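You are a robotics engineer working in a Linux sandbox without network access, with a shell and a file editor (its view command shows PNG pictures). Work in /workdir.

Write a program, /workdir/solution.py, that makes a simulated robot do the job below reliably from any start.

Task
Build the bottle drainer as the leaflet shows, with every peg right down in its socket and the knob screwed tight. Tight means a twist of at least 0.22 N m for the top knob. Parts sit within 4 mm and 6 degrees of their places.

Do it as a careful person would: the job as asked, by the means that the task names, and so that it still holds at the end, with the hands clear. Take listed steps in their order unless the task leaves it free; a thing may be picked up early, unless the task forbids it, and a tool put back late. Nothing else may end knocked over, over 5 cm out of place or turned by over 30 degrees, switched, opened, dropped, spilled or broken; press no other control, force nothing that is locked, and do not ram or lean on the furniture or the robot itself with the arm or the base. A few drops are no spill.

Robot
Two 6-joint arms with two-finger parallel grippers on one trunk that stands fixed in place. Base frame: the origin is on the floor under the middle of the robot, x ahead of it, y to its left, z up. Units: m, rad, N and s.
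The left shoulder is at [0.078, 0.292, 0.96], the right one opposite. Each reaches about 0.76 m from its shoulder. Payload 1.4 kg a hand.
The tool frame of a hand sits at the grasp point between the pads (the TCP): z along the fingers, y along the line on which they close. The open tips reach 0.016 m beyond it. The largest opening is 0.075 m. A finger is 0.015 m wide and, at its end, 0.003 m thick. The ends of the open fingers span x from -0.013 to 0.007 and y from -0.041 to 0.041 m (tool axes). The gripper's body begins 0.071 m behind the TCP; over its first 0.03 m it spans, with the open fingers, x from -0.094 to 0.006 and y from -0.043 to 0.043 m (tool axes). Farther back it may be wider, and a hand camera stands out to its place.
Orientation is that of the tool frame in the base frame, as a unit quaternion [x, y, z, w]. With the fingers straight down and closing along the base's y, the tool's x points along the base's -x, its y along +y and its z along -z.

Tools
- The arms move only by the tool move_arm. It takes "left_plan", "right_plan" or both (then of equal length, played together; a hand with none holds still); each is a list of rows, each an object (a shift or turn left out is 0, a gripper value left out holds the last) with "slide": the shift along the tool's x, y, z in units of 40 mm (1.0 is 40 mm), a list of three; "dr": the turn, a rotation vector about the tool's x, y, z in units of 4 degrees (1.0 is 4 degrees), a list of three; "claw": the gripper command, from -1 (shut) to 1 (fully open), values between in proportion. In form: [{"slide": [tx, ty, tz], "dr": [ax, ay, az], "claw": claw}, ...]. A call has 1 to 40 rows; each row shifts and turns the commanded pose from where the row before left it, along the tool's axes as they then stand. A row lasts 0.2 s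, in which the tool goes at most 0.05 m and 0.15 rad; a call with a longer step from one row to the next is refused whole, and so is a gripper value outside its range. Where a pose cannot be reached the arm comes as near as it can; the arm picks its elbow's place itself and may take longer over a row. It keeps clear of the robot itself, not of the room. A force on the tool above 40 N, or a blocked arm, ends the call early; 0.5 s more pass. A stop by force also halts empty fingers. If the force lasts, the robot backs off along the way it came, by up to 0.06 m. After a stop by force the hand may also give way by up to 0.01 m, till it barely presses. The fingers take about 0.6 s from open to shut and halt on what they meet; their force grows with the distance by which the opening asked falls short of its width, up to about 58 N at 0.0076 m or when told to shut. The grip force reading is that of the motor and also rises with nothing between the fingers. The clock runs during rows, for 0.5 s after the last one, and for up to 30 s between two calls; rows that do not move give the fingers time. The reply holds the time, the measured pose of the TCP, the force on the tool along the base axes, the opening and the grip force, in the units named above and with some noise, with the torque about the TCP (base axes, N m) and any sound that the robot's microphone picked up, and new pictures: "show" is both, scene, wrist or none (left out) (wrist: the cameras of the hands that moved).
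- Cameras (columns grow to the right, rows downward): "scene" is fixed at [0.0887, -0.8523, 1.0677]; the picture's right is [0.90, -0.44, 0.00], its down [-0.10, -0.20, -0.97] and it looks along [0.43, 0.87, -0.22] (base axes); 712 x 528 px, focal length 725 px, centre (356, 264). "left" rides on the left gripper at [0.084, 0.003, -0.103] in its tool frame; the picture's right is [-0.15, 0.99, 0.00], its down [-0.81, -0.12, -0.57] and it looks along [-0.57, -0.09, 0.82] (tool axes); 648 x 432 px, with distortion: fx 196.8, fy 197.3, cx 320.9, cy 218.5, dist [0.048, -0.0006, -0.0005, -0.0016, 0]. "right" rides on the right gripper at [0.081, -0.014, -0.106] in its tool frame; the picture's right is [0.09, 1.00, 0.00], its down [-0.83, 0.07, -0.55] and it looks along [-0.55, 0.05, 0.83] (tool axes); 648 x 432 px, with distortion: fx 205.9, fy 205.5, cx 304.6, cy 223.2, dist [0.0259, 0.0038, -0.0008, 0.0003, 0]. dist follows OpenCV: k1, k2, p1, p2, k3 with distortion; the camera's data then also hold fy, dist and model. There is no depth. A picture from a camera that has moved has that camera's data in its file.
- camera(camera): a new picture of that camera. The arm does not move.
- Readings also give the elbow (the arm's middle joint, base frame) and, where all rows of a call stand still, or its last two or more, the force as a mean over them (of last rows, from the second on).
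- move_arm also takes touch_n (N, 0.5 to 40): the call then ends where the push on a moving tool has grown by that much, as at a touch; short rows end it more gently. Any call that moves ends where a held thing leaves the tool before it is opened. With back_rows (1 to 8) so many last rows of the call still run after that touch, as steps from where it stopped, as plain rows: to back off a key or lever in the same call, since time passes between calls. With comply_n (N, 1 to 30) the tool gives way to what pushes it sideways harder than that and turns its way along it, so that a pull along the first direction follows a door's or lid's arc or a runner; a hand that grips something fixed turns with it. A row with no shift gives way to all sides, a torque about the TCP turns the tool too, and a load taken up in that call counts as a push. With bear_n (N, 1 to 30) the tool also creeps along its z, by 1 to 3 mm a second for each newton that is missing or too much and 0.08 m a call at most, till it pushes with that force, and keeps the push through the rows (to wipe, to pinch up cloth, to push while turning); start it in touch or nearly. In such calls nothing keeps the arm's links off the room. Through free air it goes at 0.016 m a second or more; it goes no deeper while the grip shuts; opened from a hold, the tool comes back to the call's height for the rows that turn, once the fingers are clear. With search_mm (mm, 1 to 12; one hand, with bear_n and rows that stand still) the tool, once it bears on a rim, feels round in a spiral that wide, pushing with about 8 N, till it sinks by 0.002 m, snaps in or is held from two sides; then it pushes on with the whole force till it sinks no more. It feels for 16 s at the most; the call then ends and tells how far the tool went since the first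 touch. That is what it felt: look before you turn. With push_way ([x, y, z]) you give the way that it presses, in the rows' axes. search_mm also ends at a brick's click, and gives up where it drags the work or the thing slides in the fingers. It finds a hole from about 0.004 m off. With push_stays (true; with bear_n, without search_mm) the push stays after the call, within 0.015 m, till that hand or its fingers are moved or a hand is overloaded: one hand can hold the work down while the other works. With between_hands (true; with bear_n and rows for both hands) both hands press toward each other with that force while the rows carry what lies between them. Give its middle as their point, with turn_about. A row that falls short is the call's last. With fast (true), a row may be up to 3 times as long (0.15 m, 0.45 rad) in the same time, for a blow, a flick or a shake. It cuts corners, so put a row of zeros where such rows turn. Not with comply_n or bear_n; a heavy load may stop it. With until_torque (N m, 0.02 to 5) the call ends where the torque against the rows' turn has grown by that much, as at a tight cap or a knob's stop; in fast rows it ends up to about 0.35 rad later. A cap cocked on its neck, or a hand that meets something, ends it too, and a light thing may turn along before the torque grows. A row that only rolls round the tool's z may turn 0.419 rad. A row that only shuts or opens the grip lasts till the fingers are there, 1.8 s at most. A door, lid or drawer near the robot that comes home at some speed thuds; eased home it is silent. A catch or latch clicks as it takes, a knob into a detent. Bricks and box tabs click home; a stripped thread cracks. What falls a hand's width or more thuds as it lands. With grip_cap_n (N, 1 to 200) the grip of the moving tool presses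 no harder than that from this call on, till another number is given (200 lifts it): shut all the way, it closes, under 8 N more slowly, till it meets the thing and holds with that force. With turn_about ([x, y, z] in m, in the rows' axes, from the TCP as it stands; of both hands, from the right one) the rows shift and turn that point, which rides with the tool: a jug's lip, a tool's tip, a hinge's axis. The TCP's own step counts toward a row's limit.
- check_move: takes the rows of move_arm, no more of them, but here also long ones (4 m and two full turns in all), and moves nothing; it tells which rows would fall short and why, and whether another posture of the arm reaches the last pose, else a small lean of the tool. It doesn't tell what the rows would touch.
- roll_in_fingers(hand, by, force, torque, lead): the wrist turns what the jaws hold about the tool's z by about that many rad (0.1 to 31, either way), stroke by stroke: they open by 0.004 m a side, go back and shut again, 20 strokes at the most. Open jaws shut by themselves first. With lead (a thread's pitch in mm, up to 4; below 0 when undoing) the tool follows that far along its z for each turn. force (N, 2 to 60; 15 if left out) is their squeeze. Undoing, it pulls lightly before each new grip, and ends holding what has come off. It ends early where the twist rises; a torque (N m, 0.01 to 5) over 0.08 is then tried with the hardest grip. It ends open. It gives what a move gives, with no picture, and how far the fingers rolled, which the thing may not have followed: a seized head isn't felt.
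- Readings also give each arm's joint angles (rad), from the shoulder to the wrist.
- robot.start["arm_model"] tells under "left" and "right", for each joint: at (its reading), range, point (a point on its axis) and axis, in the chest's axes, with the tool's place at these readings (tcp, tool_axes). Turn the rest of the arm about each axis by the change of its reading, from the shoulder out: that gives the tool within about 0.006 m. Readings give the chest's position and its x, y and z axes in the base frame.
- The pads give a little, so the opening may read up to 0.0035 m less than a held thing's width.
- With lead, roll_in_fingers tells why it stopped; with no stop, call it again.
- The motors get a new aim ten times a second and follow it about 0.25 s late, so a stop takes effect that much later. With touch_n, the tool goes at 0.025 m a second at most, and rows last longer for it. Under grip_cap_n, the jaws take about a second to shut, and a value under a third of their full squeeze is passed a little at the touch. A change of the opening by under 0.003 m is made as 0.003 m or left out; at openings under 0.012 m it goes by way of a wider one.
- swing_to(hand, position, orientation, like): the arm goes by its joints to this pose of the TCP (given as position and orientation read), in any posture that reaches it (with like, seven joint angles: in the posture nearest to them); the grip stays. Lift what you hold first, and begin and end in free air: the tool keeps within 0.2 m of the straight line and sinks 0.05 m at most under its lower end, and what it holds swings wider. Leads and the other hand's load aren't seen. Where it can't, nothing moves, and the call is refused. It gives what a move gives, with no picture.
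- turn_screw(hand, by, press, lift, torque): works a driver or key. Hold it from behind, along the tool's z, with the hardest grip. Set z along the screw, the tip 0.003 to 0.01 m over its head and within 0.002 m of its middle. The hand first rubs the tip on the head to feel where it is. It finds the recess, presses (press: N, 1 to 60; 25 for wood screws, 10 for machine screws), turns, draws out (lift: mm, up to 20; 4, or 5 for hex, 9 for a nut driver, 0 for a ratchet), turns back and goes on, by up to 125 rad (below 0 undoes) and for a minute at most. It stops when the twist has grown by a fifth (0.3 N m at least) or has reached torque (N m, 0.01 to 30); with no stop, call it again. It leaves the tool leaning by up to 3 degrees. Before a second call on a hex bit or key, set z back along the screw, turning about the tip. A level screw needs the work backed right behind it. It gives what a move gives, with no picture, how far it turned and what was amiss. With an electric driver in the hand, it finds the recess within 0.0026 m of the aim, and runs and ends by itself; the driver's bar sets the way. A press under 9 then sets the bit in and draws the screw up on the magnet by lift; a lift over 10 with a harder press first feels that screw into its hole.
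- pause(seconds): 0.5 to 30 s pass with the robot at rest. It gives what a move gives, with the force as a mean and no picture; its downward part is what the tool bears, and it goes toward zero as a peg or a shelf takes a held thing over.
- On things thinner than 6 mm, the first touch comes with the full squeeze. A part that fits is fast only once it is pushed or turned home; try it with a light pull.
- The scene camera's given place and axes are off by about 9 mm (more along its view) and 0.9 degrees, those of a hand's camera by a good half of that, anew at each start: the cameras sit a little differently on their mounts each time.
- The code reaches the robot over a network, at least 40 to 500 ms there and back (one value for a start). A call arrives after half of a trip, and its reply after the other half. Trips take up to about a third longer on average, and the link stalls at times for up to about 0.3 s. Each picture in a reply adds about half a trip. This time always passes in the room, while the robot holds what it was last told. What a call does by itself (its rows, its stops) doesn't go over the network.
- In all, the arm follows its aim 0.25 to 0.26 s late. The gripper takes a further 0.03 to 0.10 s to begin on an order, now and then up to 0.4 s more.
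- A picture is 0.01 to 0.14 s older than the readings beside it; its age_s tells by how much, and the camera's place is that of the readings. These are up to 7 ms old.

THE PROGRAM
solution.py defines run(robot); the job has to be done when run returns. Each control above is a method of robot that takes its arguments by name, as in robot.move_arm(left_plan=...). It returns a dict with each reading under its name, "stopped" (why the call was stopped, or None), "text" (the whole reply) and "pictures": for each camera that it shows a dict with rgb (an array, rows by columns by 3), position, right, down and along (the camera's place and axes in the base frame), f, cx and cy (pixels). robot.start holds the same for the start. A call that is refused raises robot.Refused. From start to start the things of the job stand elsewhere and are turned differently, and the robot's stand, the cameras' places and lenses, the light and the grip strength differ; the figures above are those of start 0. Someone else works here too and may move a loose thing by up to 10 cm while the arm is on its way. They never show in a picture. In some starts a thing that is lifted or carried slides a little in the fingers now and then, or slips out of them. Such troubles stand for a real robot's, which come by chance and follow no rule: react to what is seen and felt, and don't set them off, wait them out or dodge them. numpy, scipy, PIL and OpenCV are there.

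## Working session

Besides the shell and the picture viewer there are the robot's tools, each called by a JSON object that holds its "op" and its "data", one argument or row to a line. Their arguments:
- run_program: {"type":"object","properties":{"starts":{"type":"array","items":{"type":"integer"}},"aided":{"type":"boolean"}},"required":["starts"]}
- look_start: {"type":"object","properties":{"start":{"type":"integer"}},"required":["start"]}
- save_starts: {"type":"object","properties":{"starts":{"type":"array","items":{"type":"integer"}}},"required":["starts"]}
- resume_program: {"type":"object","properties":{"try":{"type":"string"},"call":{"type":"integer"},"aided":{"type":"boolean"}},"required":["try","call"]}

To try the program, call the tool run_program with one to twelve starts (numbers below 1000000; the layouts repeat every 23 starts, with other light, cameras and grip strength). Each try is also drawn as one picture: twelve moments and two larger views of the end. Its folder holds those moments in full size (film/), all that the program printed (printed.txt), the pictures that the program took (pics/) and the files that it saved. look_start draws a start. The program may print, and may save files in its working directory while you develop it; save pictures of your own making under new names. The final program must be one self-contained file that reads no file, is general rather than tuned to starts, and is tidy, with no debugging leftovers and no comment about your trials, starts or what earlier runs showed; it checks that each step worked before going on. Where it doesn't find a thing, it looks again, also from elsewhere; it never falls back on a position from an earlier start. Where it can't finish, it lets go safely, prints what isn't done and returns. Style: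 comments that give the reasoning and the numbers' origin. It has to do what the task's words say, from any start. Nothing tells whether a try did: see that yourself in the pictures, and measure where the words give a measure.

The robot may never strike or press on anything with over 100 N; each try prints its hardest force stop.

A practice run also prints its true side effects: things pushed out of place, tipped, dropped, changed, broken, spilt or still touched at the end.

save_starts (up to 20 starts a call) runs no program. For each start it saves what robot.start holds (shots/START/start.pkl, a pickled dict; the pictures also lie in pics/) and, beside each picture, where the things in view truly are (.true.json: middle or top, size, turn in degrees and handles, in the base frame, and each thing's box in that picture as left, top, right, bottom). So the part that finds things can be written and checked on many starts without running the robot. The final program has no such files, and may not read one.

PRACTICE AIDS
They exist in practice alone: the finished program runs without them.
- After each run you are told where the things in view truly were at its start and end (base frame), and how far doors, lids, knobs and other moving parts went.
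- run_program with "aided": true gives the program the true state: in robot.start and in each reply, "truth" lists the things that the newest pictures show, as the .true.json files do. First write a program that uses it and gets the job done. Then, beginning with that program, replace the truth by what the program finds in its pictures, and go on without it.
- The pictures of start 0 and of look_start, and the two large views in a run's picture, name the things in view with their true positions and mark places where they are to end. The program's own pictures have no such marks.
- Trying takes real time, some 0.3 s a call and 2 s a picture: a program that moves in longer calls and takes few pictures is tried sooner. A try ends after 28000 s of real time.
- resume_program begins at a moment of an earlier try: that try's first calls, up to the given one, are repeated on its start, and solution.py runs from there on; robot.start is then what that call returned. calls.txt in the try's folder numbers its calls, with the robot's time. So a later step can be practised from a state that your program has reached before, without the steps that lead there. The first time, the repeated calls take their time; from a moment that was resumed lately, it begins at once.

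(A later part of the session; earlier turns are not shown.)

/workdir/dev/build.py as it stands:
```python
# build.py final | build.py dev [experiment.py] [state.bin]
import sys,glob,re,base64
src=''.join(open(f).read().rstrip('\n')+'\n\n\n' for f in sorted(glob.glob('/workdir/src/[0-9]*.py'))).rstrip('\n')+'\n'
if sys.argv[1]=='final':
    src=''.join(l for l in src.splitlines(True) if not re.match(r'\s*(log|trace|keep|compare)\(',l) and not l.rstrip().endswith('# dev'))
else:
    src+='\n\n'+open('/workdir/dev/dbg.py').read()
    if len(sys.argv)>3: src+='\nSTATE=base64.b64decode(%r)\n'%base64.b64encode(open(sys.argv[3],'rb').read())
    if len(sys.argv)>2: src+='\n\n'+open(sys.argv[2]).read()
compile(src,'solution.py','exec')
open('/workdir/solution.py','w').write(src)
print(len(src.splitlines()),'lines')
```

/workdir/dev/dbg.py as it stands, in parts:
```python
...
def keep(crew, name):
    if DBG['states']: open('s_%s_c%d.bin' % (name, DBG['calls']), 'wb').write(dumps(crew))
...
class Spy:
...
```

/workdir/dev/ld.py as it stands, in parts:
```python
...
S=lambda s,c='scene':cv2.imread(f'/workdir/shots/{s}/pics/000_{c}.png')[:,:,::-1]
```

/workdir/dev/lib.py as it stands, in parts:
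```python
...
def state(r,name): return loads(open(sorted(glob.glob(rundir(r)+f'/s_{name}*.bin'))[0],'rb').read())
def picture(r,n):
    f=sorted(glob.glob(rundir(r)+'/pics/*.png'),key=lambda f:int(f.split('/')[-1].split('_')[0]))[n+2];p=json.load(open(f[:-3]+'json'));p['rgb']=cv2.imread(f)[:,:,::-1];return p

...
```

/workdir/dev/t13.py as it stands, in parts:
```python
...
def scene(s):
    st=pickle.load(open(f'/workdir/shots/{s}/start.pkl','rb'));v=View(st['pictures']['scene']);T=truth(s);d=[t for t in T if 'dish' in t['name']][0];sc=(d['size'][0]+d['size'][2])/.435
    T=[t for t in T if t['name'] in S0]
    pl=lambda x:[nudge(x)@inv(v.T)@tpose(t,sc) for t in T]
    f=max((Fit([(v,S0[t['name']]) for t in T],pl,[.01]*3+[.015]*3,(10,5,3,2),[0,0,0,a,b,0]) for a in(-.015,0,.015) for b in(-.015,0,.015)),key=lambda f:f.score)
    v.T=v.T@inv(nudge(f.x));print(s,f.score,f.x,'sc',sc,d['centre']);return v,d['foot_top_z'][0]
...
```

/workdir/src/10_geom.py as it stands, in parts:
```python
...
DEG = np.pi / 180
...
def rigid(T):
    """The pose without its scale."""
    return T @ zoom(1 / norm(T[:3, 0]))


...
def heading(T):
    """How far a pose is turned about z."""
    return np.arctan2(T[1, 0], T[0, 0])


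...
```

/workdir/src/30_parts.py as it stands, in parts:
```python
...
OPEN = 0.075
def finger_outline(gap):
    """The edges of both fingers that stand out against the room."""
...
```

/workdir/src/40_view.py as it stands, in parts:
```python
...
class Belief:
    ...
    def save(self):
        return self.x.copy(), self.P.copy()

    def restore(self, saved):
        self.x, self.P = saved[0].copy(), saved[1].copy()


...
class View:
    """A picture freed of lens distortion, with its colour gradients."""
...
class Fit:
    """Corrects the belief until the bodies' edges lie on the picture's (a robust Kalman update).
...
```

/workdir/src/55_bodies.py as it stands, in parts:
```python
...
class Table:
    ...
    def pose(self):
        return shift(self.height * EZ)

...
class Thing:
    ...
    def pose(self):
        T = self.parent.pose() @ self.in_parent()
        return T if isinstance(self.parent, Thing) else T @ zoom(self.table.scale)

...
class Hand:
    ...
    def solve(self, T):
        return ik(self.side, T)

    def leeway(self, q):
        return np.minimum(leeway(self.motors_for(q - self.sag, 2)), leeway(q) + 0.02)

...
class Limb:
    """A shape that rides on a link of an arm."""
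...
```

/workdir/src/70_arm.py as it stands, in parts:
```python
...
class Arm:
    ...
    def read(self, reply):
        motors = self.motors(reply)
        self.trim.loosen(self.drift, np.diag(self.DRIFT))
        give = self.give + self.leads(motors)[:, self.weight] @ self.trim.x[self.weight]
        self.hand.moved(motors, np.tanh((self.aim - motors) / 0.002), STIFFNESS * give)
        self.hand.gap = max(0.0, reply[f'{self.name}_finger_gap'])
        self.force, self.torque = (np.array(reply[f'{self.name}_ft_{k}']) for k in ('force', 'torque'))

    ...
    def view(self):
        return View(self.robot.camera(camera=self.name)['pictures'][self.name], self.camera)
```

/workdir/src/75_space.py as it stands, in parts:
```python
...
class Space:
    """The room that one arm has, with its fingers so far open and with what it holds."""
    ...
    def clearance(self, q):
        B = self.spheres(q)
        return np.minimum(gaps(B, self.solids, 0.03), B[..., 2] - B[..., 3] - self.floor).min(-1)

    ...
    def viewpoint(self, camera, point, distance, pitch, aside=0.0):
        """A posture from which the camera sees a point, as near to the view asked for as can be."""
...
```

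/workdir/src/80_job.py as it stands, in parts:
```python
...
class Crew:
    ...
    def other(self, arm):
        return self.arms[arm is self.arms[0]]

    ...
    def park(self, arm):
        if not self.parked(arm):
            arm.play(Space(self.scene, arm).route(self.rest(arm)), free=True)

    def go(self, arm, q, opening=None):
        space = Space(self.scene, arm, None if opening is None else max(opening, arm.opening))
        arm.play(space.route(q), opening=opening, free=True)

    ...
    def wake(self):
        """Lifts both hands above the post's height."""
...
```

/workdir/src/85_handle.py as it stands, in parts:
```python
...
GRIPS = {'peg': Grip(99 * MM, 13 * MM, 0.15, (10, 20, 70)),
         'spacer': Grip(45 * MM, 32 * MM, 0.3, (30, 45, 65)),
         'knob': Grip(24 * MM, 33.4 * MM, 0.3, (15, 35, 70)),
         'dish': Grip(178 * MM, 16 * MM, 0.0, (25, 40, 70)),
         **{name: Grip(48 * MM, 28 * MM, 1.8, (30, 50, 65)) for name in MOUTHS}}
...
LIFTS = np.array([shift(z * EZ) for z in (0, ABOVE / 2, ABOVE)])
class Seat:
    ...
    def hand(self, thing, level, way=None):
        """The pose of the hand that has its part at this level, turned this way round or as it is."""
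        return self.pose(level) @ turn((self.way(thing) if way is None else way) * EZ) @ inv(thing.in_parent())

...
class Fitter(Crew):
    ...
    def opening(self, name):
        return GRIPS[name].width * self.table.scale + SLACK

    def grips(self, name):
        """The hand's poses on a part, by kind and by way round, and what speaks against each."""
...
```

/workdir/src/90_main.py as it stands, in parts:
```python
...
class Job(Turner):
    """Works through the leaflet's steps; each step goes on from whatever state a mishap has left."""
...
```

```bash
cd /workdir/dev; grep -E "fingers 0" ../runs/026_start41/dbg.txt; python m.py 026_41 1-4 && cp a.jpg a1.jpg; python m.py 026_41 22-23 && cp a.jpg a2.jpg; cat m.py
```

```text
   fingers 0.53 [ 3.2  8.9 -1.8 -8.5 -9.3  5.2]
   fingers 0.48 [  3.3   8.8  -1.8  -9.5 -10.1   4.7]
   fingers 0.46 [  3.4   8.7  -1.8  -9.8 -10.8   4.8]
   fingers 0.37 [  3.3   8.8  -1.8  -8.9 -10.    4.7]
   fingers 0.51 [  3.6   9.1  -2.4  -8.3 -10.9   5.9]
   fingers 0.89 [  4.1   5.6  -5.7   5.   10.5 -10.5]
   fingers 0.81 [  3.9   5.6  -5.7   5.3  11.7 -11.2]
   fingers 0.87 [  3.6   5.6  -5.7   5.6  13.7 -11.6]
   fingers 0.92 [  3.5   5.6  -5.8   5.5  14.1 -12. ]
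   fingers 0.88 [  3.5   5.6  -5.7   5.5  14.2 -12.3]
# m.py run n n n ... [c] : montage of overlays (c: centre crop)
import sys,cv2,numpy as np,glob
run=glob.glob('/workdir/runs/'+sys.argv[1].replace('_','_start'))[0]
a=sys.argv[2:];crop='c' in a;ns=[]
for x in a:
    if '-' in x: ns+=range(int(x.split('-')[0]),int(x.split('-')[1])+1)
    elif x!='c': ns.append(int(x))
ims=[cv2.imread(f'{run}/o{n:03d}.jpg') for n in ns];ims=[i for i in ims if i is not None]
if crop: ims=[np.vstack([i[:32,:480],i[180:648,246:726]]) for i in ims];n=min(4,len(ims))
elif len(ims)>2: ims=[cv2.resize(i,(648,432),interpolation=cv2.INTER_AREA) for i in ims];n=3 if len(ims)!=4 else 2
else: n=len(ims)
while len(ims)%n: ims.append(ims[0]*0)
cv2.imwrite('/workdir/dev/a.jpg',np.vstack([np.hstack(ims[i:i+n]) for i in range(0,len(ims),n)]))
```

View /workdir/dev/a2.jpg

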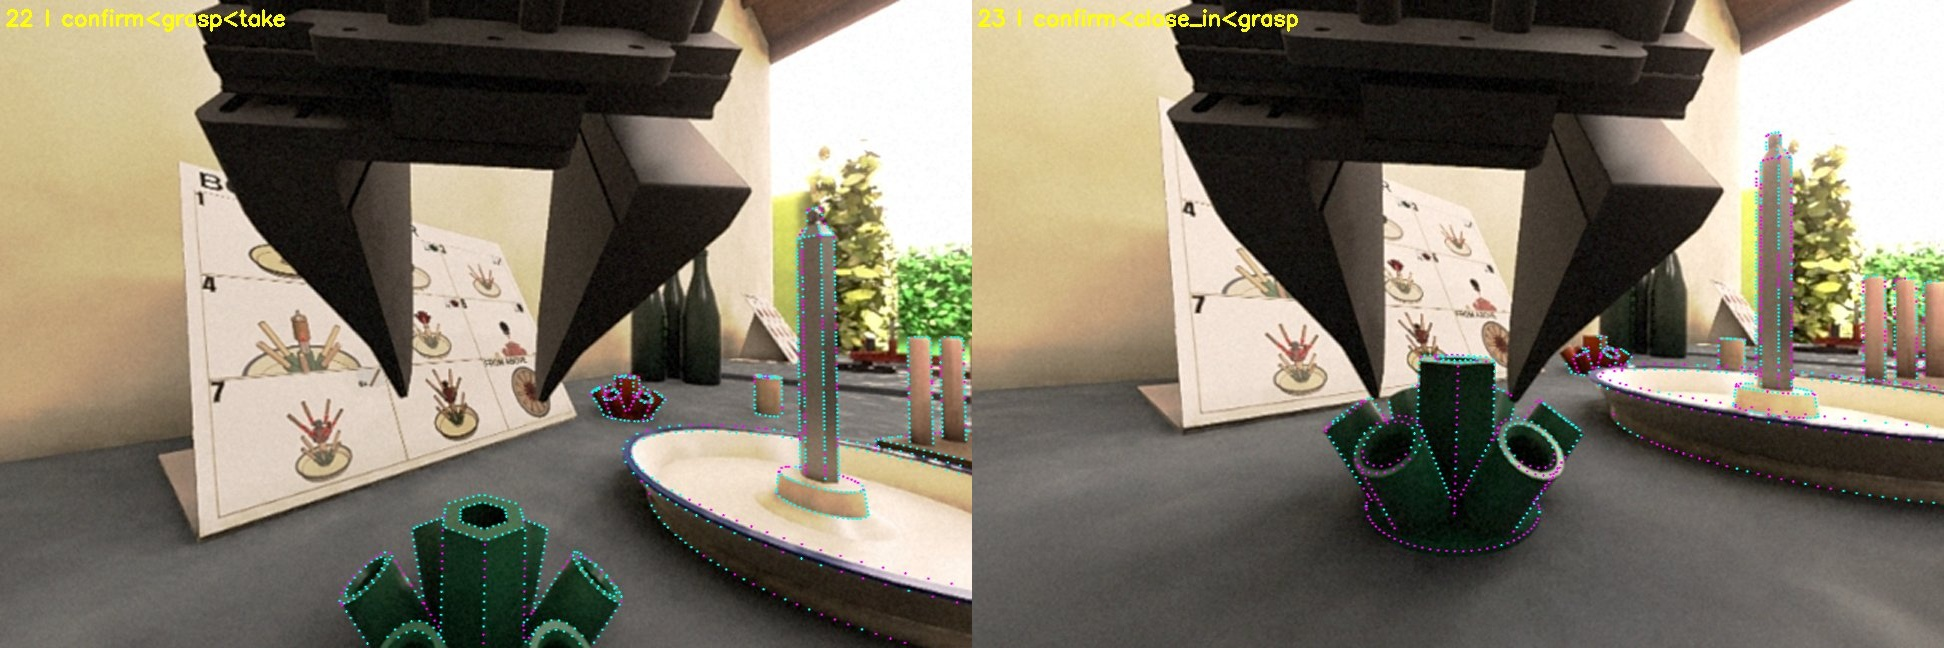

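```bash
cd /workdir/dev; cat lib.py; for d in ../runs/02[3456]_*; do echo $(basename $d) $(grep -E "fingers [01]" $d/dbg.txt | awk '{printf "%s ", $2}') $(grep -E "fingers [01]" $d/dbg.txt | sed -n '5p;10p' | sed 's/.*\[/[/'); done
```

```text
import glob,sys,pickle,json,time
for f in sorted(glob.glob('/workdir/src/[0-9]*.py')): exec(compile(open(f).read(),f,'exec'))
from ld import *
np.set_printoptions(suppress=True,linewidth=200,precision=3)
def truth(s):
    th={}
    for s2 in (s%23,s%23+23):
      for f in glob.glob(f'/workdir/shots/{s2}/pics/000_*.true.json'):
        for t in json.load(open(f))['things']: th.setdefault((t['name'],tuple(np.round(t['centre'][:2],3))),t)
      if len(th)>=16: break
    return list(th.values())
def layout(s):
    T=truth(s);d=[t for t in T if 'dish' in t['name']][0];sc=(d['size'][0]+d['size'][2])/.435;zt=d['foot_top_z'][0]
    L={}
    for t in T:
        n={'drip dish':'dish','wooden spacer':'spacer','top knob':'knob'}.get(t['name'],t['name'])
        if n in SHAPES: L[n]=pose(rot(EZ*t['yaw']*DEG),t['centre'][:2]+[zt])
    Q=np.array([t['centre'] for t in T if 'drainer peg' in t['name']])
    for sg in(1,-1):
        q=Q[Q[:,1]*sg>0][:,:2]
        u,s_,vt=np.linalg.svd(q-q.mean(0));L['rack%d'%sg]=pose(rot(EZ*np.arctan2(vt[1,1],vt[1,0])),[*q.mean(0),zt])
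    return L,sc,zt
exec(open('/workdir/dev/dbg.py').read())
def truth(s):
    th={}
    for f in glob.glob(f'/workdir/shots/{s}/pics/000_*.true.json'):
        for t in json.load(open(f))['things']: th[(t['name'],tuple(t['centre']))]=t
    return list(th.values())
def rundir(r): return glob.glob('/workdir/runs/'+r.replace('_','_start'))[0]
def state(r,name): return loads(open(sorted(glob.glob(rundir(r)+f'/s_{name}*.bin'))[0],'rb').read())
def picture(r,n):
    f=sorted(glob.glob(rundir(r)+'/pics/*.png'),key=lambda f:int(f.split('/')[-1].split('_')[0]))[n+2];p=json.load(open(f[:-3]+'json'));p['rgb']=cv2.imread(f)[:,:,::-1];return p

def records(r,name):
    f=open(rundir(r)+'/'+name+'.pkl','rb');L=[]
    try:
        while 1: L.append(pickle.load(f))
    except EOFError: return L

class End(BaseException): pass
class Replay:
    "gives the recorded replies of a run from a call on (the run must have begun at call 0)"
    class Refused(Exception): pass
    def __init__(s,r,call,last=10**6):
        s.r,s.C,s.i,s.last=r,records(r,'calls'),call,last;DBG.update(save=False,states=False,calls=call)
        DBG['shots']=sum(n=='camera' for n,_ in s.C[:call+1]);DBG['n']=DBG['shots']+10*(call>20)
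    def __getattr__(s,n):
        def call(**kw):
            s.i+=1
            if s.i>=min(len(s.C),s.last) or s.C[s.i][0]!=n: raise End(s.i,n)
            x=dict(s.C[s.i][1]);DBG['calls']=s.i
            if x.get('truth'): DBG['truth']=x['truth']
            if n=='camera': DBG['shots']+=1;x['pictures']={kw['camera']:picture(s.r,DBG['shots'])}
            return x
        return call
def replay(r,call,last=10**6):
    c=state(r,'%03d'%call);R=Replay(r,call,last)
    for a in c.arms: a.robot=R
    return c
023_start10
024_start0 0.86 0.84 0.8 0.95 0.87 0.89 0.84 0.83 0.92 0.84 [ 2.1 2. -7.5 5.4 5.4 0.7] [-0.3 -5.1 -9.6 -2.6 8.8 -9.5]
024_start1 0.84 0.85 0.74 0.8 0.87 0.87 0.71 0.87 0.95 0.82 [ 6.6 -3.3 -2.8 1.3 -4.3 -0.2] [-2.5 -2.2 4. -8.4 11.7 -5.3]
024_start10 0.84 0.84 0.75 0.77 0.84 0.76 0.83 0.87 0.93 0.75 [ 2. 0.4 -1.8 -0.5 -8.2 3.6] [-0.9 -3.1 1. -2.9 4.7 -7.6]
024_start16 0.85 0.9 0.87 0.71 0.84 0.84 0.79 0.89 0.92 0.79 [ 3.4 0.5 -1.2 0.6 -2. 6.3] [-1.7 0.2 -3.5 -5.3 13.2 -6.4]
024_start21 0.85 0.87 0.87 0.85 0.69 0.78 0.81 0.89 0.92 0.85 [ 3.4 1.3 8. -3.4 -12.2 7.6] [-4.2 1.7 3. 1.2 12.7 -5.2]
024_start6 0.89 0.94 0.89 0.86 0.87 0.88 0.85 0.9 0.93 0.73 [-3.1 -3.9 2. -4.4 0.5 13.6] [-7.3 -1.9 -2.4 11.4 11.4 -6. ]
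024_start7 0.88 0.93 0.7 0.89 0.78 0.88 0.79 0.85 0.91 0.93 [-8.5 0.3 1.1 6. 3.6 -1.1] [ 1.1 -1.2 3.3 0.6 10.8 -3.2]
024_start8 0.76 0.82 0.78 0.82 0.74 0.76 0.58 0.85 0.89 0.86 [ 3.5 0.9 -4.7 10.8 -3.5 10.7] [-1.7 2.3 -5.9 -9.1 21.7 -0.2]
025_start10 0.86 0.84 0.75 0.77 0.84 0.75 0.83 0.85 0.93 0.75 [ 1.9 0.4 -1.8 0.1 -7.6 3.1] [-0.8 -3.1 0.9 -3.3 3.8 -7.3]
025_start11 0.92 0.92 0.79 0.81 0.91 0.86 0.76 0.94 0.93 0.8 [ 1.6 -0.1 5.3 -9.8 -12.5 17. ] [ 7.1 1.4 6.5 -1.3 -2. 5.5]
025_start12 0.78 0.85 0.75 0.79 0.89 0.79 0.72 0.85 0.87 0.78 [ 8.4 -0.4 4.4 2.5 -4.8 7.1] [-1.2 0.6 -0.2 2.3 10.4 -7.9]
025_start13 0.93 0.91 0.81 0.92 0.89 0.9 0.87 0.96 0.95 0.9 [ -4.9 -4.5 0.5 8. -13.9 6.1] [-3. -2.2 -3.4 -2.2 10.9 -6.7]
025_start14 0.87 0.87 0.86 0.85 0.85 0.9 0.85 0.92 0.89 0.87 [ 7.2 -0.7 5.3 -6.4 -16.6 6.7] [ -3.9 1.7 -6.6 -11.1 5.3 0.5]
025_start2 0.81 0.87 0.92 0.78 0.77 0.91 0.86 0.92 0.93 0.88 [ 1.8 -2.6 -0.3 2.5 -3.6 -1.4] [-5. 0.1 -6.6 -7. 5.1 -6.3]
025_start3 0.84 0.86 0.76 0.81 0.88 0.86 0.8 0.86 0.92 0.84 [ 2.8 6.2 -0.1 6.2 -7.6 0.5] [ 4.7 6.6 2.4 -4. 10.8 -4.1]
025_start4 0.81 0.87 0.9 0.87 0.89 0.87 0.75 0.84 0.88 0.86 [ 2.4 3.4 1.3 -1.7 -12.6 2.3] [-5. 3.2 4.6 -3.4 16.6 2. ]
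025_start5 0.8 0.87 0.7 0.91 0.91 0.71 0.73 0.86 0.94 0.85 [ 3.3 -5. 0.8 4. -4.7 6.3] [ 4.4 0.5 -9.7 6.4 1.1 -5.6]
025_start9 0.88 0.91 0.92 0.81 0.84 0.87 0.79 0.84 0.92 0.87 [ 3.1 -5.2 -5.9 -8.5 -5.2 3.4] [ -0.7 4.9 -10.1 1.5 0.3 -8.7]
026_start10 0.83 0.84 0.78 0.77 0.84 0.81 0.85 0.86 0.93 0.75 [ 1.9 0.5 -1.8 -0. -8.1 3.6] [-1. -3.1 1. -3.2 5.2 -8.1]
026_start24 0.89 0.89 0.95 0.9 0.87 0.89 0.68 0.85 0.93 0.91 [-2.1 1.4 6.5 9.3 9.9 5.9] [-0.5 4.7 -2.1 -1.7 3.1 0. ]
026_start30 0.87 0.87 0.78 0.81 0.9 0.89 0.84 0.84 0.94 0.87 [-6.8 4.7 -1.6 14.2 -0.2 -4.4] [ 1.1 3.1 -9.7 11.1 7.3 -3.9]
026_start31 0.71 0.81 0.76 0.78 0.72 0.74 0.64 0.8 0.85 0.85 [ 6.8 -2.9 -13.9 -7.9 -13.1 12.8] [ 0.9 -2.9 4.7 0.4 18.4 -10.6]
026_start38 0.85 0.92 0.79 0.84 0.93 0.72 0.65 0.82 0.87 0.82 [ 7.1 -2.8 6.5 -3.2 -12.3 4.7] [-2.9 -2.1 5.3 0.4 14.7 -6.5]
026_start39 0.89 0.92 0.9 0.74 0.93 0.88 0.8 0.93 0.95 0.88 [ 8.2 -2.6 1.2 11.5 -3.7 16.5] [ 1.1 -5.4 5.5 1.1 5.4 -9.4]
026_start40 0.9 0.91 0.91 0.79 0.89 0.92 0.85 0.91 0.94 0.84 [ 2.3 6.5 2.1 -2. -10.8 -9.1] [-0.2 -0.7 -2. -1.1 10.8 -5.3]
026_start41 0.53 0.48 0.46 0.37 0.51 0.89 0.81 0.87 0.92 0.88 [ 3.6 9.1 -2.4 -8.3 -10.9 5.9] [ 3.5 5.6 -5.7 5.5 14.2 -12.3]
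026_start42 0.85 0.9 0.94 0.87 0.89 0.73 0.77 0.85 0.9 0.79 [ 3.6 0.1 6.5 7.5 -14.3 -1.3] [ 1.6 -2.6 4.1 6.3 7.1 -8.6]
026_start43 0.79 0.84 0.87 0.91 0.9 0.7 0.66 0.84 0.91 0.85 [ 4.5 -1.5 2.9 -5.8 -7.7 -0. ] [ 3.5 2. -1.5 2.7 11.7 10.1]
026_start45 0.73 0.83 0.81 0.75 0.85 0.89 0.86 0.87 0.94 0.89 [ 0.9 1.6 -4.5 8.2 2.3 2.6] [ 2.7 0. -3. -2.3 5.8 -2.3]
```

```bash
cd /workdir/dev; cat > t30.py <<'EOF'
exec(open('lib.py').read())
r=sys.argv[1]
c=state(r,'000');B=c.scene.belief;fo=finger_outline(OPEN);rng=np.random.default_rng(0)
for ai,arm in enumerate(c.arms[:1]):
    for n in (1,2,4):
        v=View(picture(r,n+5*ai),arm.camera);b=B.save();at=arm.camera.at
        res=[]
        for k in range(25):
            B.restore(b);B.x[at]=rng.normal(size=6)*np.sqrt(np.diag(B.P)[at])*(k>0)*1.3
            t=time.time();f=Fit(B,v,[Limb(arm.hand,6,fo)],[]);res.append((round(f.score,2),k,(B.x[at]*1e3).round(1)))
        B.restore(b)
        print(n,time.time()-t,res[0],[x[0] for x in res],max(res,key=lambda x:x[0]))
EOF
OMP_NUM_THREADS=1 python t30.py 026_41 | sed 's/np.float64//g'
```

```text
1 0.02649092674255371 ((0.53), 0, array([ 1.6,  9. , -1.4, -5. ,  0.7,  2.6])) [(0.53), (0.53), (0.38), (0.85), (0.53), (0.53), (0.51), (0.53), (0.85), (0.85), (0.85), (0.85), (0.85), (0.85), (0.85), (0.85), (0.49), (0.52), (0.36), (0.85), (0.85), (0.53), (0.85), (0.85), (0.47)] ((0.85), 3, array([-2. ,  4.8, 16.2,  0. , -7.5, -7.6]))
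2 0.01750922203063965 ((0.5), 0, array([-0.4,  6.9,  7. , -3.4, -0.7, -3. ])) [(0.5), (0.46), (0.86), (0.85), (0.46), (0.43), (0.85), (0.48), (0.49), (0.5), (0.85), (0.28), (0.49), (0.37), (0.23), (0.43), (0.85), (0.44), (0.5), (0.86), (0.47), (0.27), (0.27), (0.46), (0.5)] ((0.86), 2, array([ -2.9,   4.5,  16.1,  -4.3,  -1.4, -10. ]))
4 0.017111778259277344 ((0.81), 0, array([-2.6,  4.5, 16. , -3.8, -3.9, -9.3])) [(0.81), (0.44), (0.45), (0.81), (0.44), (0.45), (0.8), (0.38), (0.35), (0.39), (0.81), (0.27), (0.46), (0.47), (0.43), (0.44), (0.44), (0.46), (0.81), (0.46), (0.8), (0.8), (0.8), (0.43), (0.81)] ((0.81), 0, array([-2.6,  4.5, 16. , -3.8, -3.9, -9.3]))
```

```bash
cd /workdir/dev; ls ../runs/026_start42/*.bin; cat > t31.py <<'EOF'
exec(open('lib.py').read())
c=state('026_42','028');S=c.scene;arm=c.arms[0];t=S.green
print(t.pose()[:3,3],S.table.scale,[r.pose()[:3,3] for r in S.racks],S.belief.x[arm.hand.offsets],heading(t.pose())/DEG)
GRIPS['green hub']=GRIPS['green hub']._replace(pitches=(0,50,85))
g,against=c.grips(t.name)
sp=Space(S,arm,c.opening(t.name),[t],alone=True)
P=LIFTS@rigid(t.pose())@g[:,:,None]
q=arm.hand.solve(P);ok=leeway(q).min(-1)>0
rows=[]
for i,j in zip(*np.nonzero(ok)):
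    room=arm.hand.leeway(q[i,j]).min();cl=sp.clearance(q[i,j])
    rows.append((round(np.arccos(-g[i,j,2,2])/DEG),i%3,round(heading(-P[i,j,0])/DEG),round(room,2),(cl*1e3).round(),round(against[i,j],1)))
rows.sort(key=lambda r:-r[4].min())
for r in rows[:40]: print(*r)
EOF
OMP_NUM_THREADS=1 python t31.py; python m.py 026_42 13-14
```

```text
../runs/026_start42/s_000_c0.bin
../runs/026_start42/s_004_c4.bin
../runs/026_start42/s_026_c26.bin
../runs/026_start42/s_028_c28.bin
[0.704 0.259 0.731] 1.0046788399083955 [array([0.583, 0.251, 0.731]), array([0.574, 0.207, 0.731])] [ 0.025  0.025 -0.001 -0.053  0.039  0.081] 13.34236265489202
40 1 -17 -0.0 [ 2.  3. 10.] 0.8
40 0 -17 -0.13 [-1.  8. 11.] 0.1
40 2 -17 0.05 [-1.  7.  9.] 4.0
45 0 -17 0.25 [-1.  2.  9.] 0.0
45 0 -32 0.03 [-2. -2. 10.] 0.7
45 1 -17 0.31 [-4. -1.  9.] 0.7
50 0 -17 0.46 [-5. -3.  7.] 0.0
50 0 -32 0.3 [-7. -7.  7.] 0.7
40 1 -2 0.07 [-8. -5. -5.] 1.5
45 0 -2 0.29 [-8. -8. -3.] 0.7
45 1 -32 0.12 [-8. -1. 10.] 1.4
45 1 -2 0.36 [-8. -7. -7.] 1.4
45 2 -17 0.35 [-8.  2.  8.] 3.9
50 0 -2 0.51 [-8. -8. -6.] 0.7
40 0 -2 -0.04 [-9. -8.  1.] 0.8
40 2 -2 0.11 [-9. -8. -2.] 4.7
45 2 -2 0.39 [-10. -10. -10.] 4.6
50 1 -17 0.53 [-10.  -6.   8.] 0.7
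50 1 -2 0.58 [-10.  -7.  -7.] 1.4
55 0 43 -0.06 [-10. -10. -10.] 0.0
55 0 -17 0.64 [-10.  -8.   6.] 0.0
55 0 -2 0.68 [-10.  -8.  -7.] 0.7
55 1 43 0.02 [-10. -10. -10.] 0.7
40 1 13 -0.06 [-11.  -9.  -7.] inf
45 0 13 0.21 [-11. -10. -11.] inf
45 2 -32 0.16 [-11.   1.  10.] 4.6
45 2 13 0.32 [-11. -10.  -3.] inf
50 0 13 0.43 [-11. -11. -11.] inf
55 2 43 0.05 [-11. -11.  -8.] 3.9
40 2 13 -0.0 [-12.  -6.  -4.] inf
45 1 13 0.28 [-12. -12.  -6.] inf
50 1 13 0.5 [-12. -10. -10.] inf
55 0 -32 0.47 [-12. -11.   4.] 0.7
55 0 13 0.62 [-12. -12. -11.] inf
55 2 -47 0.22 [-12.  -8.   1.] inf
65 2 -47 0.51 [-12.  -5.  -4.] inf
70 2 -62 -0.03 [-12.   9.  11.] 5.0
70 2 -47 0.61 [-12.  -5.  -3.] inf
45 0 28 -0.09 [-13. -10. -10.] 0.7
50 2 -2 0.61 [-13. -11. -11.] 4.5
```

View /workdir/dev/a.jpg

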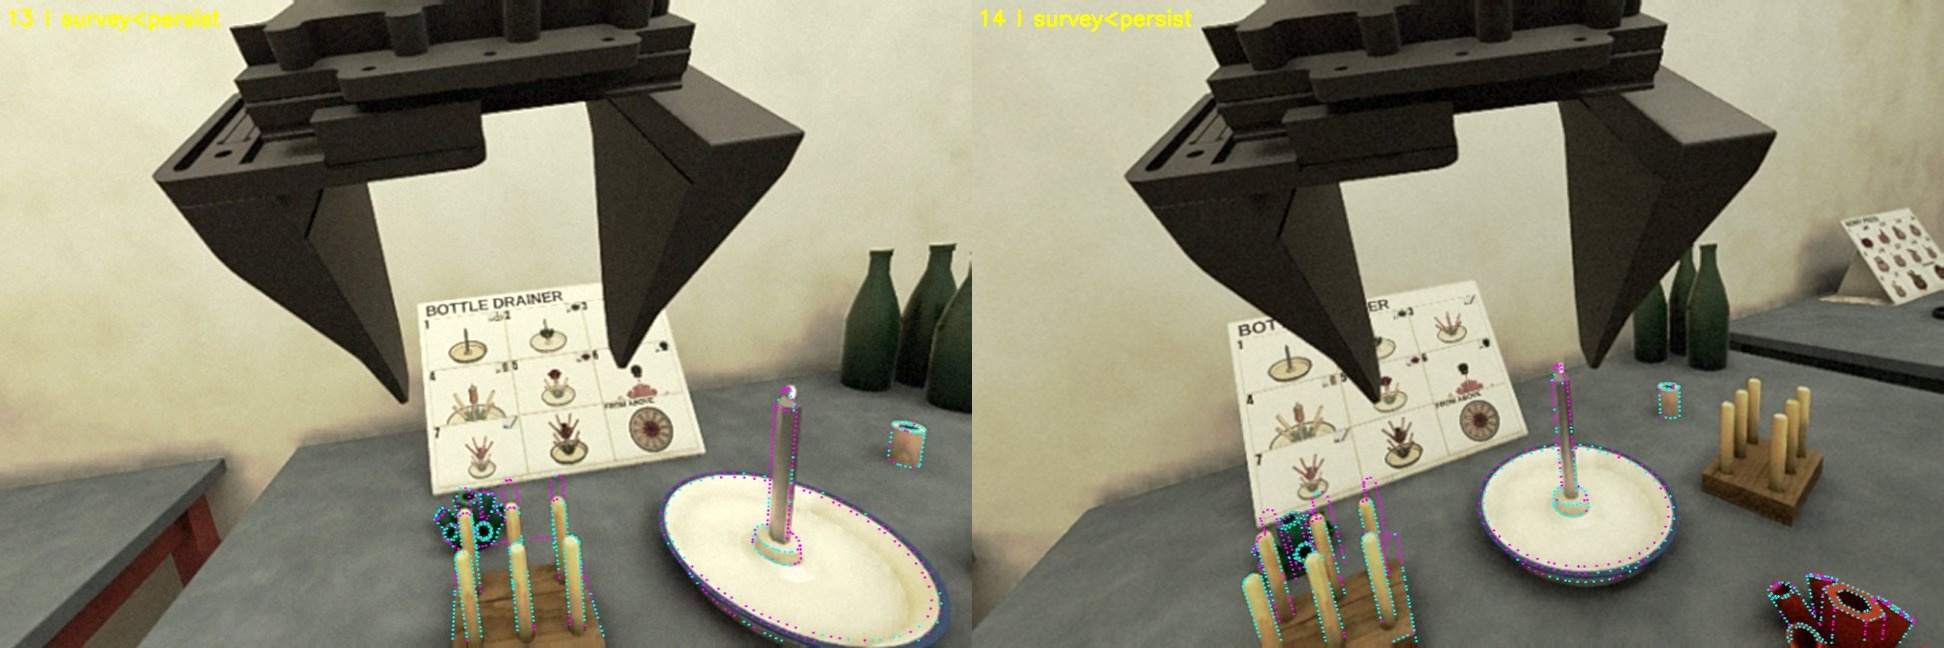

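```bash
cd /workdir; cat src/50_kin.py; cat src/20_shape.py | sed -n 1,140p
```

```text
# ---------------------------------------------------------------- arm kinematics
# Lengths and joint ranges are those of robot.start["arm_model"]. side is -1 for the left arm and
# +1 for the right one, which mirrors it. The functions take one posture or a whole array of them.

LOW = np.array([-2.583, -1.536, 0.42, -1.536, 0.035, -2.059])   # a straighter elbow can lock
HIGH = np.array([3.019, 2.059, 3.054, 1.536, 3.107, 2.059])
UPPER_ARM, FOREARM, WRIST, CRANK = 0.264, 0.2522, 0.074, 0.2402
TOOL = np.array([0.044, 0, 0.1663])
LEVER = np.array([0.6, 0.6, 0.5, 0.25, 0.2, 0.15])      # about how far each joint is from the hand
STIFFNESS = np.array([80, 80, 80, 10, 10, 10])          # N m/rad: the torque read per rad of lag


def shoulder(side):
    return np.array([0.06, -0.3 * side, 0.96])


def hinge(axis, angle, at=(0, 0, 0)):
    T = np.empty(np.shape(angle) + (4, 4))
    T[...] = shift(at)
    i, k = (axis + 1) % 3, (axis + 2) % 3
    T[..., i, i] = T[..., k, k] = np.cos(angle)
    T[..., k, i] = np.sin(angle)
    T[..., i, k] = -T[..., k, i]
    return T


def frames(side, q):
    """The poses of the six links and of the tool."""
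    q = np.moveaxis(np.asarray(q), -1, 0)
    steps = (hinge(2, side * q[0], shoulder(side)), hinge(1, q[1], 0.02 * EX),
             hinge(1, q[2] - CRANK, UPPER_ARM * EZ), hinge(1, q[3] + CRANK, FOREARM * EZ),
             hinge(0, side * (q[4] - np.pi / 2), WRIST * EZ), hinge(2, side * q[5]), shift(TOOL))
    return list(itertools.accumulate(steps, np.matmul))


def fk(side, q):
    return frames(side, q)[6]


def ik(side, T):
    """Joint angles for a tool pose; NaN where it is out of reach."""
    R = T[..., :3, :3]
    W = T[..., :3, 3] - R @ TOOL - shoulder(side)
    bearing = np.arctan2(W[..., 1], W[..., 0])
    M = hinge(2, -bearing)[..., :3, :3] @ R
    pitch = np.arctan2(M[..., 0, 2], M[..., 2, 2]) % (2 * np.pi)
    r = norm(W[..., :2]) - 0.02 - WRIST * np.sin(pitch)
    z = W[..., 2] - WRIST * np.cos(pitch)
    with np.errstate(invalid='ignore'):
        bend = np.arccos((r * r + z * z - UPPER_ARM ** 2 - FOREARM ** 2) / (2 * UPPER_ARM * FOREARM))
    lean = np.arctan2(r, z) - np.arctan2(FOREARM * np.sin(bend), UPPER_ARM + FOREARM * np.cos(bend))
    return np.stack([side * bearing, lean, bend + CRANK, pitch - lean - bend - CRANK,
                     np.pi / 2 - side * np.arcsin(np.clip(M[..., 1, 2], -1, 1)),
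                     side * np.arctan2(M[..., 1, 0], M[..., 1, 1])], axis=-1)


def leeway(q):
    """How far the posture is from the nearest joint limit; negative beyond it or out of reach."""
    return np.nan_to_num(np.minimum(q - LOW, HIGH - q).min(-1), nan=-1.0)


def stretch(q):
    """1 for a straight elbow, falling to 0 as it bends."""
    return np.exp(-((q[..., 2] - CRANK) / 0.4) ** 2)


def screws(side, F, about=np.zeros(3)):
    """The twist (shift at a point, then turn) of each joint, as columns."""
    axes = np.stack([sign * T[..., :3, k] for T, k, sign in zip(F, (2, 1, 1, 1, 0, 2), (side, 1, 1, 1, side, side))], -1)
    places = np.stack([T[..., :3, 3] - about for T in F[:6]], -1)
    return np.concatenate([np.cross(places, axes, axis=-2), axes], -2)


def jacobian(side, F):
    return screws(side, F, F[6][..., :3, 3])


def damped_inverse(J):
    return np.swapaxes(J, -1, -2) @ inv(J @ np.swapaxes(J, -1, -2) + 1e-4 * np.eye(6))


def weight_torques(side, F):
    """The torque of the arm's own weight about each joint, from rough masses of a light arm."""
    masses = ((1.4, (0, 0, 0.13)), (1.0, (0, 0, 0.125)), (0.46, (-0.04, 0, 0.06)),
              (0.4, (0, 0, 0.01)), (0.7, (0, 0, 0.07)))
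    S, torques = screws(side, F), np.zeros(6)
    for link, (mass, centre) in enumerate(masses, 1):
        weight = -9.81 * mass * EZ
        torques[:link + 1] += np.r_[weight, np.cross(apply(F[link], centre), weight)] @ S[:, :link + 1]
    return torques


# ---------------------------------------------------------------- clearances

def link_shape(a, b, r):
    s = Shape()
    s.beads(a, b, r)
    s.rod(r, -r, norm(b - a) + r, pose(swing(EZ, b - a), a), sides=8)
    return s


LINKS = {1: link_shape(mm(0, 0, 170), mm(0, 0, 264), 0.048),        # upper arm
         2: link_shape(mm(-50, 0, 30), mm(0, 0, 252), 0.042),       # forearm
         3: link_shape(mm(-45, 0, 30), mm(-55, 0, 74), 0.038)}      # wrist motor


def body_shape():
    """The shelf that carries both arms, and the mast behind it."""
    s = Shape()
    s.box((-0.11, -0.46, 0.80), (0.165, 0.46, 0.885))
    s.box((-0.12, -0.05, 0.80), (0.0, 0.05, 1.8))
    for side in (-1, 1):
        s.rod(0.06, -0.1, 0.05, shift(shoulder(side)))
    return s


BODY = body_shape().placed(np.eye(4))


def carry(T, balls):
    """Balls moved by one pose or by each of an array of poses."""
    X = balls[:, :3] @ np.swapaxes(T[..., :3, :3], -1, -2) + T[..., None, :3, 3]
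    return np.concatenate([X, np.broadcast_to(balls[:, 3:], X.shape[:-1] + (1,))], axis=-1)


def distances(A, B):
    """Gaps between each ball of A (any leading shape) and each of B."""
    a, b = A[..., :3], B[:, :3]
    squared = (a * a).sum(-1)[..., None] + (b * b).sum(-1) - 2 * a @ b.T
    return np.sqrt(np.maximum(squared, 0)) - A[..., 3:] - B[:, 3]


def gaps(balls, solids, enough):
    """For each ball its gap to the nearest solid, up to enough."""
    planes, bounds = solids
    flat = balls.reshape(-1, 4)
    out = np.full(len(flat), enough)
    for first in range(0, len(flat), 4000):
        part = flat[first:first + 4000]
        i, k = np.nonzero(distances(part, bounds) < enough)
        beyond = (planes[k, :, :3] @ part[i, :3, None])[..., 0] + planes[k, :, 3]
        np.minimum.at(out, first + i, beyond.max(1, initial=-1) - part[i, 3])
    return out.reshape(balls.shape[:-1])




# ---------------------------------------------------------------- shapes

SMOOTH = 1  # tag for a rounded edge, which shows only as part of the outline
DARK = 2    # the same on a black body: dark against light


def beads(a, b, r, least=0.0):
    """A row of overlapping balls from a to b."""
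    n = 1 + int(np.ceil(norm(b - a) / max(1.3 * r, least)))
    return np.c_[np.linspace(a, b, n), np.full(n, r)]


class Shape:
    """A rigid body: convex solids (they hide and collide) and points along the edges it shows."""

    PLANES = 14     # a twelve-sided prism with its two ends

    def __init__(self, spacing=2.5 * MM):
        self.spacing = spacing
        self.planes = np.zeros((0, self.PLANES, 4))
        self.bounds = np.zeros((0, 4))      # a ball round each solid
        self.creases = np.zeros((0, 13))    # point, tangent, two face normals, tag
        self.flanks = np.zeros((0, 10))     # centre, axis, radius, slope, side, tag
        self.balls = np.zeros((0, 4))       # what stands for the body while it is moved about

    def solid(self, corners):
        corners = np.asarray(corners, float)
        faces = ConvexHull(corners).equations
        faces = faces[[i for i, f in enumerate(faces) if not np.any(norm(faces[:i] - f) < 1e-6)]]
        self.planes = np.concatenate([self.planes, np.resize(faces, (1, self.PLANES, 4))])
        middle = corners.mean(0)
        self.bounds = np.vstack([self.bounds, [*middle, norm(corners - middle).max()]])

    def rod(self, r, z0, z1, T=np.eye(4), sides=12, r1=None):
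        ring = self.ring(sides)
        self.solid(apply(T, np.vstack([r * ring + z0 * EZ, (r1 or r) * ring + z1 * EZ])))

    def box(self, low, high, T=np.eye(4)):
        self.solid(apply(T, list(itertools.product(*zip(low, high)))))

    def beads(self, a, b, r, least=0.0):
        self.balls = np.vstack([self.balls, beads(a, b, r, least)])

    @staticmethod
    def ring(n, phase=0.0):
        a = 2 * np.pi * (np.arange(n) + phase) / n
        return np.c_[np.cos(a), np.sin(a), np.zeros(n)]

    def steps(self, length):
        n = max(1, int(round(length / self.spacing)))
        return (np.arange(n)[:, None] + 0.5) / n

    def add(self, T, X, t, n1, n2, tag):
        vectors = [np.broadcast_to(v, X.shape) @ T[:3, :3].T for v in (t, n1, n2)]
        rows = np.hstack([apply(T, X), *vectors, np.full((len(X), 1), tag)])
        self.creases = np.vstack([self.creases, rows])

    def line(self, a, b, n1, n2, T=np.eye(4), tag=0):
        a, b = np.asarray(a, float), np.asarray(b, float)
        self.add(T, a + self.steps(norm(b - a)) * (b - a), unit(b - a), n1, n2, tag)

    def lathe(self, profile, T=np.eye(4), sides=0, tag=0):
        """Edges of a turned (or many-sided) body; the (r, z) profile has the body on its left."""
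        profile = np.asarray(profile, float)
        along = np.diff(profile, axis=0)
        normals = unit(np.c_[along[:, 1], -along[:, 0]])
        corner, face = self.ring(sides or 1), self.ring(sides or 1, 0.5)

        def lift(rz, radial):
            return rz[0] * radial + rz[1] * EZ

        for p, n1, n2 in zip(profile[1:], normals, normals[1:]):
            for k in range(sides):
                self.line(lift(p, corner[k - 1]), lift(p, corner[k]),
                          lift(n1, face[k - 1]), lift(n2, face[k - 1]), T, tag)
            if not sides:
                u = self.ring(min(150, max(12, len(self.steps(2 * np.pi * p[0])))))
                self.add(T, lift(p, u), np.cross(EZ, u), lift(n1, u), lift(n2, u), tag)
        for a, b, n in zip(profile, profile[1:], normals):
            if n[0] < 0.3:
                continue
            for k in range(sides):
                self.line(lift(a, corner[k]), lift(b, corner[k]),
                          lift(n, face[k - 1]), lift(n, face[k]), T, tag)
            if not sides:
                rows = [[*apply(T, z * EZ), *T[:3, 2], r, n[1] / n[0], side, tag]
                        for side in (-1, 1) for r, z in a + self.steps(norm(b - a)) * (b - a)]
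                self.flanks = np.vstack([self.flanks, rows])

    def torus(self, radius, z, r):
        u = self.ring(120)
        for side in (-1, 1):
            rows = np.c_[radius * u + z * EZ, np.cross(EZ, u), np.tile([r, 0, side, 0], (len(u), 1))]
            self.flanks = np.vstack([self.flanks, rows])

    def edges(self, eye):
        """Points, tangents, outward directions, tags, and which of them face an eye at this place."""
        X, t, n1, n2 = (self.creases[:, i:i + 3] for i in (0, 3, 6, 9))
        to_eye = unit(eye - X)
        back, front = np.sort([(n1 * to_eye).sum(1), (n2 * to_eye).sum(1)], axis=0)
        facing = (front > 0.08) & ((self.creases[:, 12] == 0) | (back < 0.08))
        c, axis = self.flanks[:, :3], self.flanks[:, 3:6]
        r, slope, side = (self.flanks[:, i:i + 1] for i in (6, 7, 8))
        height = ((eye - c) * axis).sum(1, keepdims=True)
        radial = eye - c - height * axis
        cosine = (r - slope * height) / np.maximum(norm(radial), 1e-9)[:, None]
        sine = np.sqrt(np.maximum(1 - cosine ** 2, 0))
        u = unit(cosine * radial + side * sine * np.cross(axis, radial))
        return (np.vstack([X, c + r * u]), np.vstack([t, unit(axis - slope * u)]),
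                np.vstack([n1 + n2, u]), np.r_[self.creases[:, 12], self.flanks[:, 9]],
                np.r_[facing, np.abs(cosine[:, 0]) < 0.97])

    def placed(self, T, grow=0.0):
        """Planes and bounding balls of the solids at pose T (which may hold a scale)."""
        s = norm(T[:3, 0])
        planes = self.planes @ inv(T) * s - [0, 0, 0, grow]
        return planes, np.c_[apply(T, self.bounds[:, :3]), self.bounds[:, 3] * s + 2 * max(grow, 0)]


def merge(solids):
    solids = list(solids) or [Shape().placed(np.eye(4))]
    return np.concatenate([s[0] for s in solids]), np.concatenate([s[1] for s in solids])


def hidden(X, solids):
    """Which points have a solid between them and the origin."""
    planes, bounds = solids
    near = np.clip(X @ bounds[:, :3].T / (X * X).sum(1)[:, None], 0, 1)
    i, k = np.nonzero(norm(near[..., None] * X[:, None] - bounds[:, :3]) < bounds[:, 3])
    rate = np.einsum('npj,nj->np', planes[k, :, :3], X[i]) + 1e-12
    cross = -planes[k, :, 3] / rate
    enter = np.where(rate < 0, cross, 0).max(1, initial=0)
    leave = np.where(rate > 0, cross, 1).min(1, initial=1)
    out = np.zeros(len(X), bool)
    out[i[enter < leave]] = True
    return out
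```

```bash
cd /workdir/dev; cp -r ../src src_bak6; cat > x9.py <<'EOF'
def run(robot):
    robot=Spy(robot);c=Job(robot);c.wake();taken=[]
    for arm in c.arms:
        c.park(c.other(arm))
        for x, y, pitch, aside in c.SURVEY:
            point = np.array([x, -arm.side * y, c.table.height])
            c.go(arm, Space(c.scene, arm).viewpoint(arm.camera, point, 0.36, pitch * DEG, arm.side * aside * DEG))
            arm.view();taken.append([(a.hand.motors, a.hand.drive) for a in c.arms])
    keep(c,'end');pickle.dump(taken,open('taken.pkl','wb'))
EOF
cd ..; python dev/build.py dev dev/x9.py; df -h /workdir | tail -1; du -sh runs
```

```text
2443 lines
/dev/vda        252G  5.5G   76G   7% /
4.0G	runs
```

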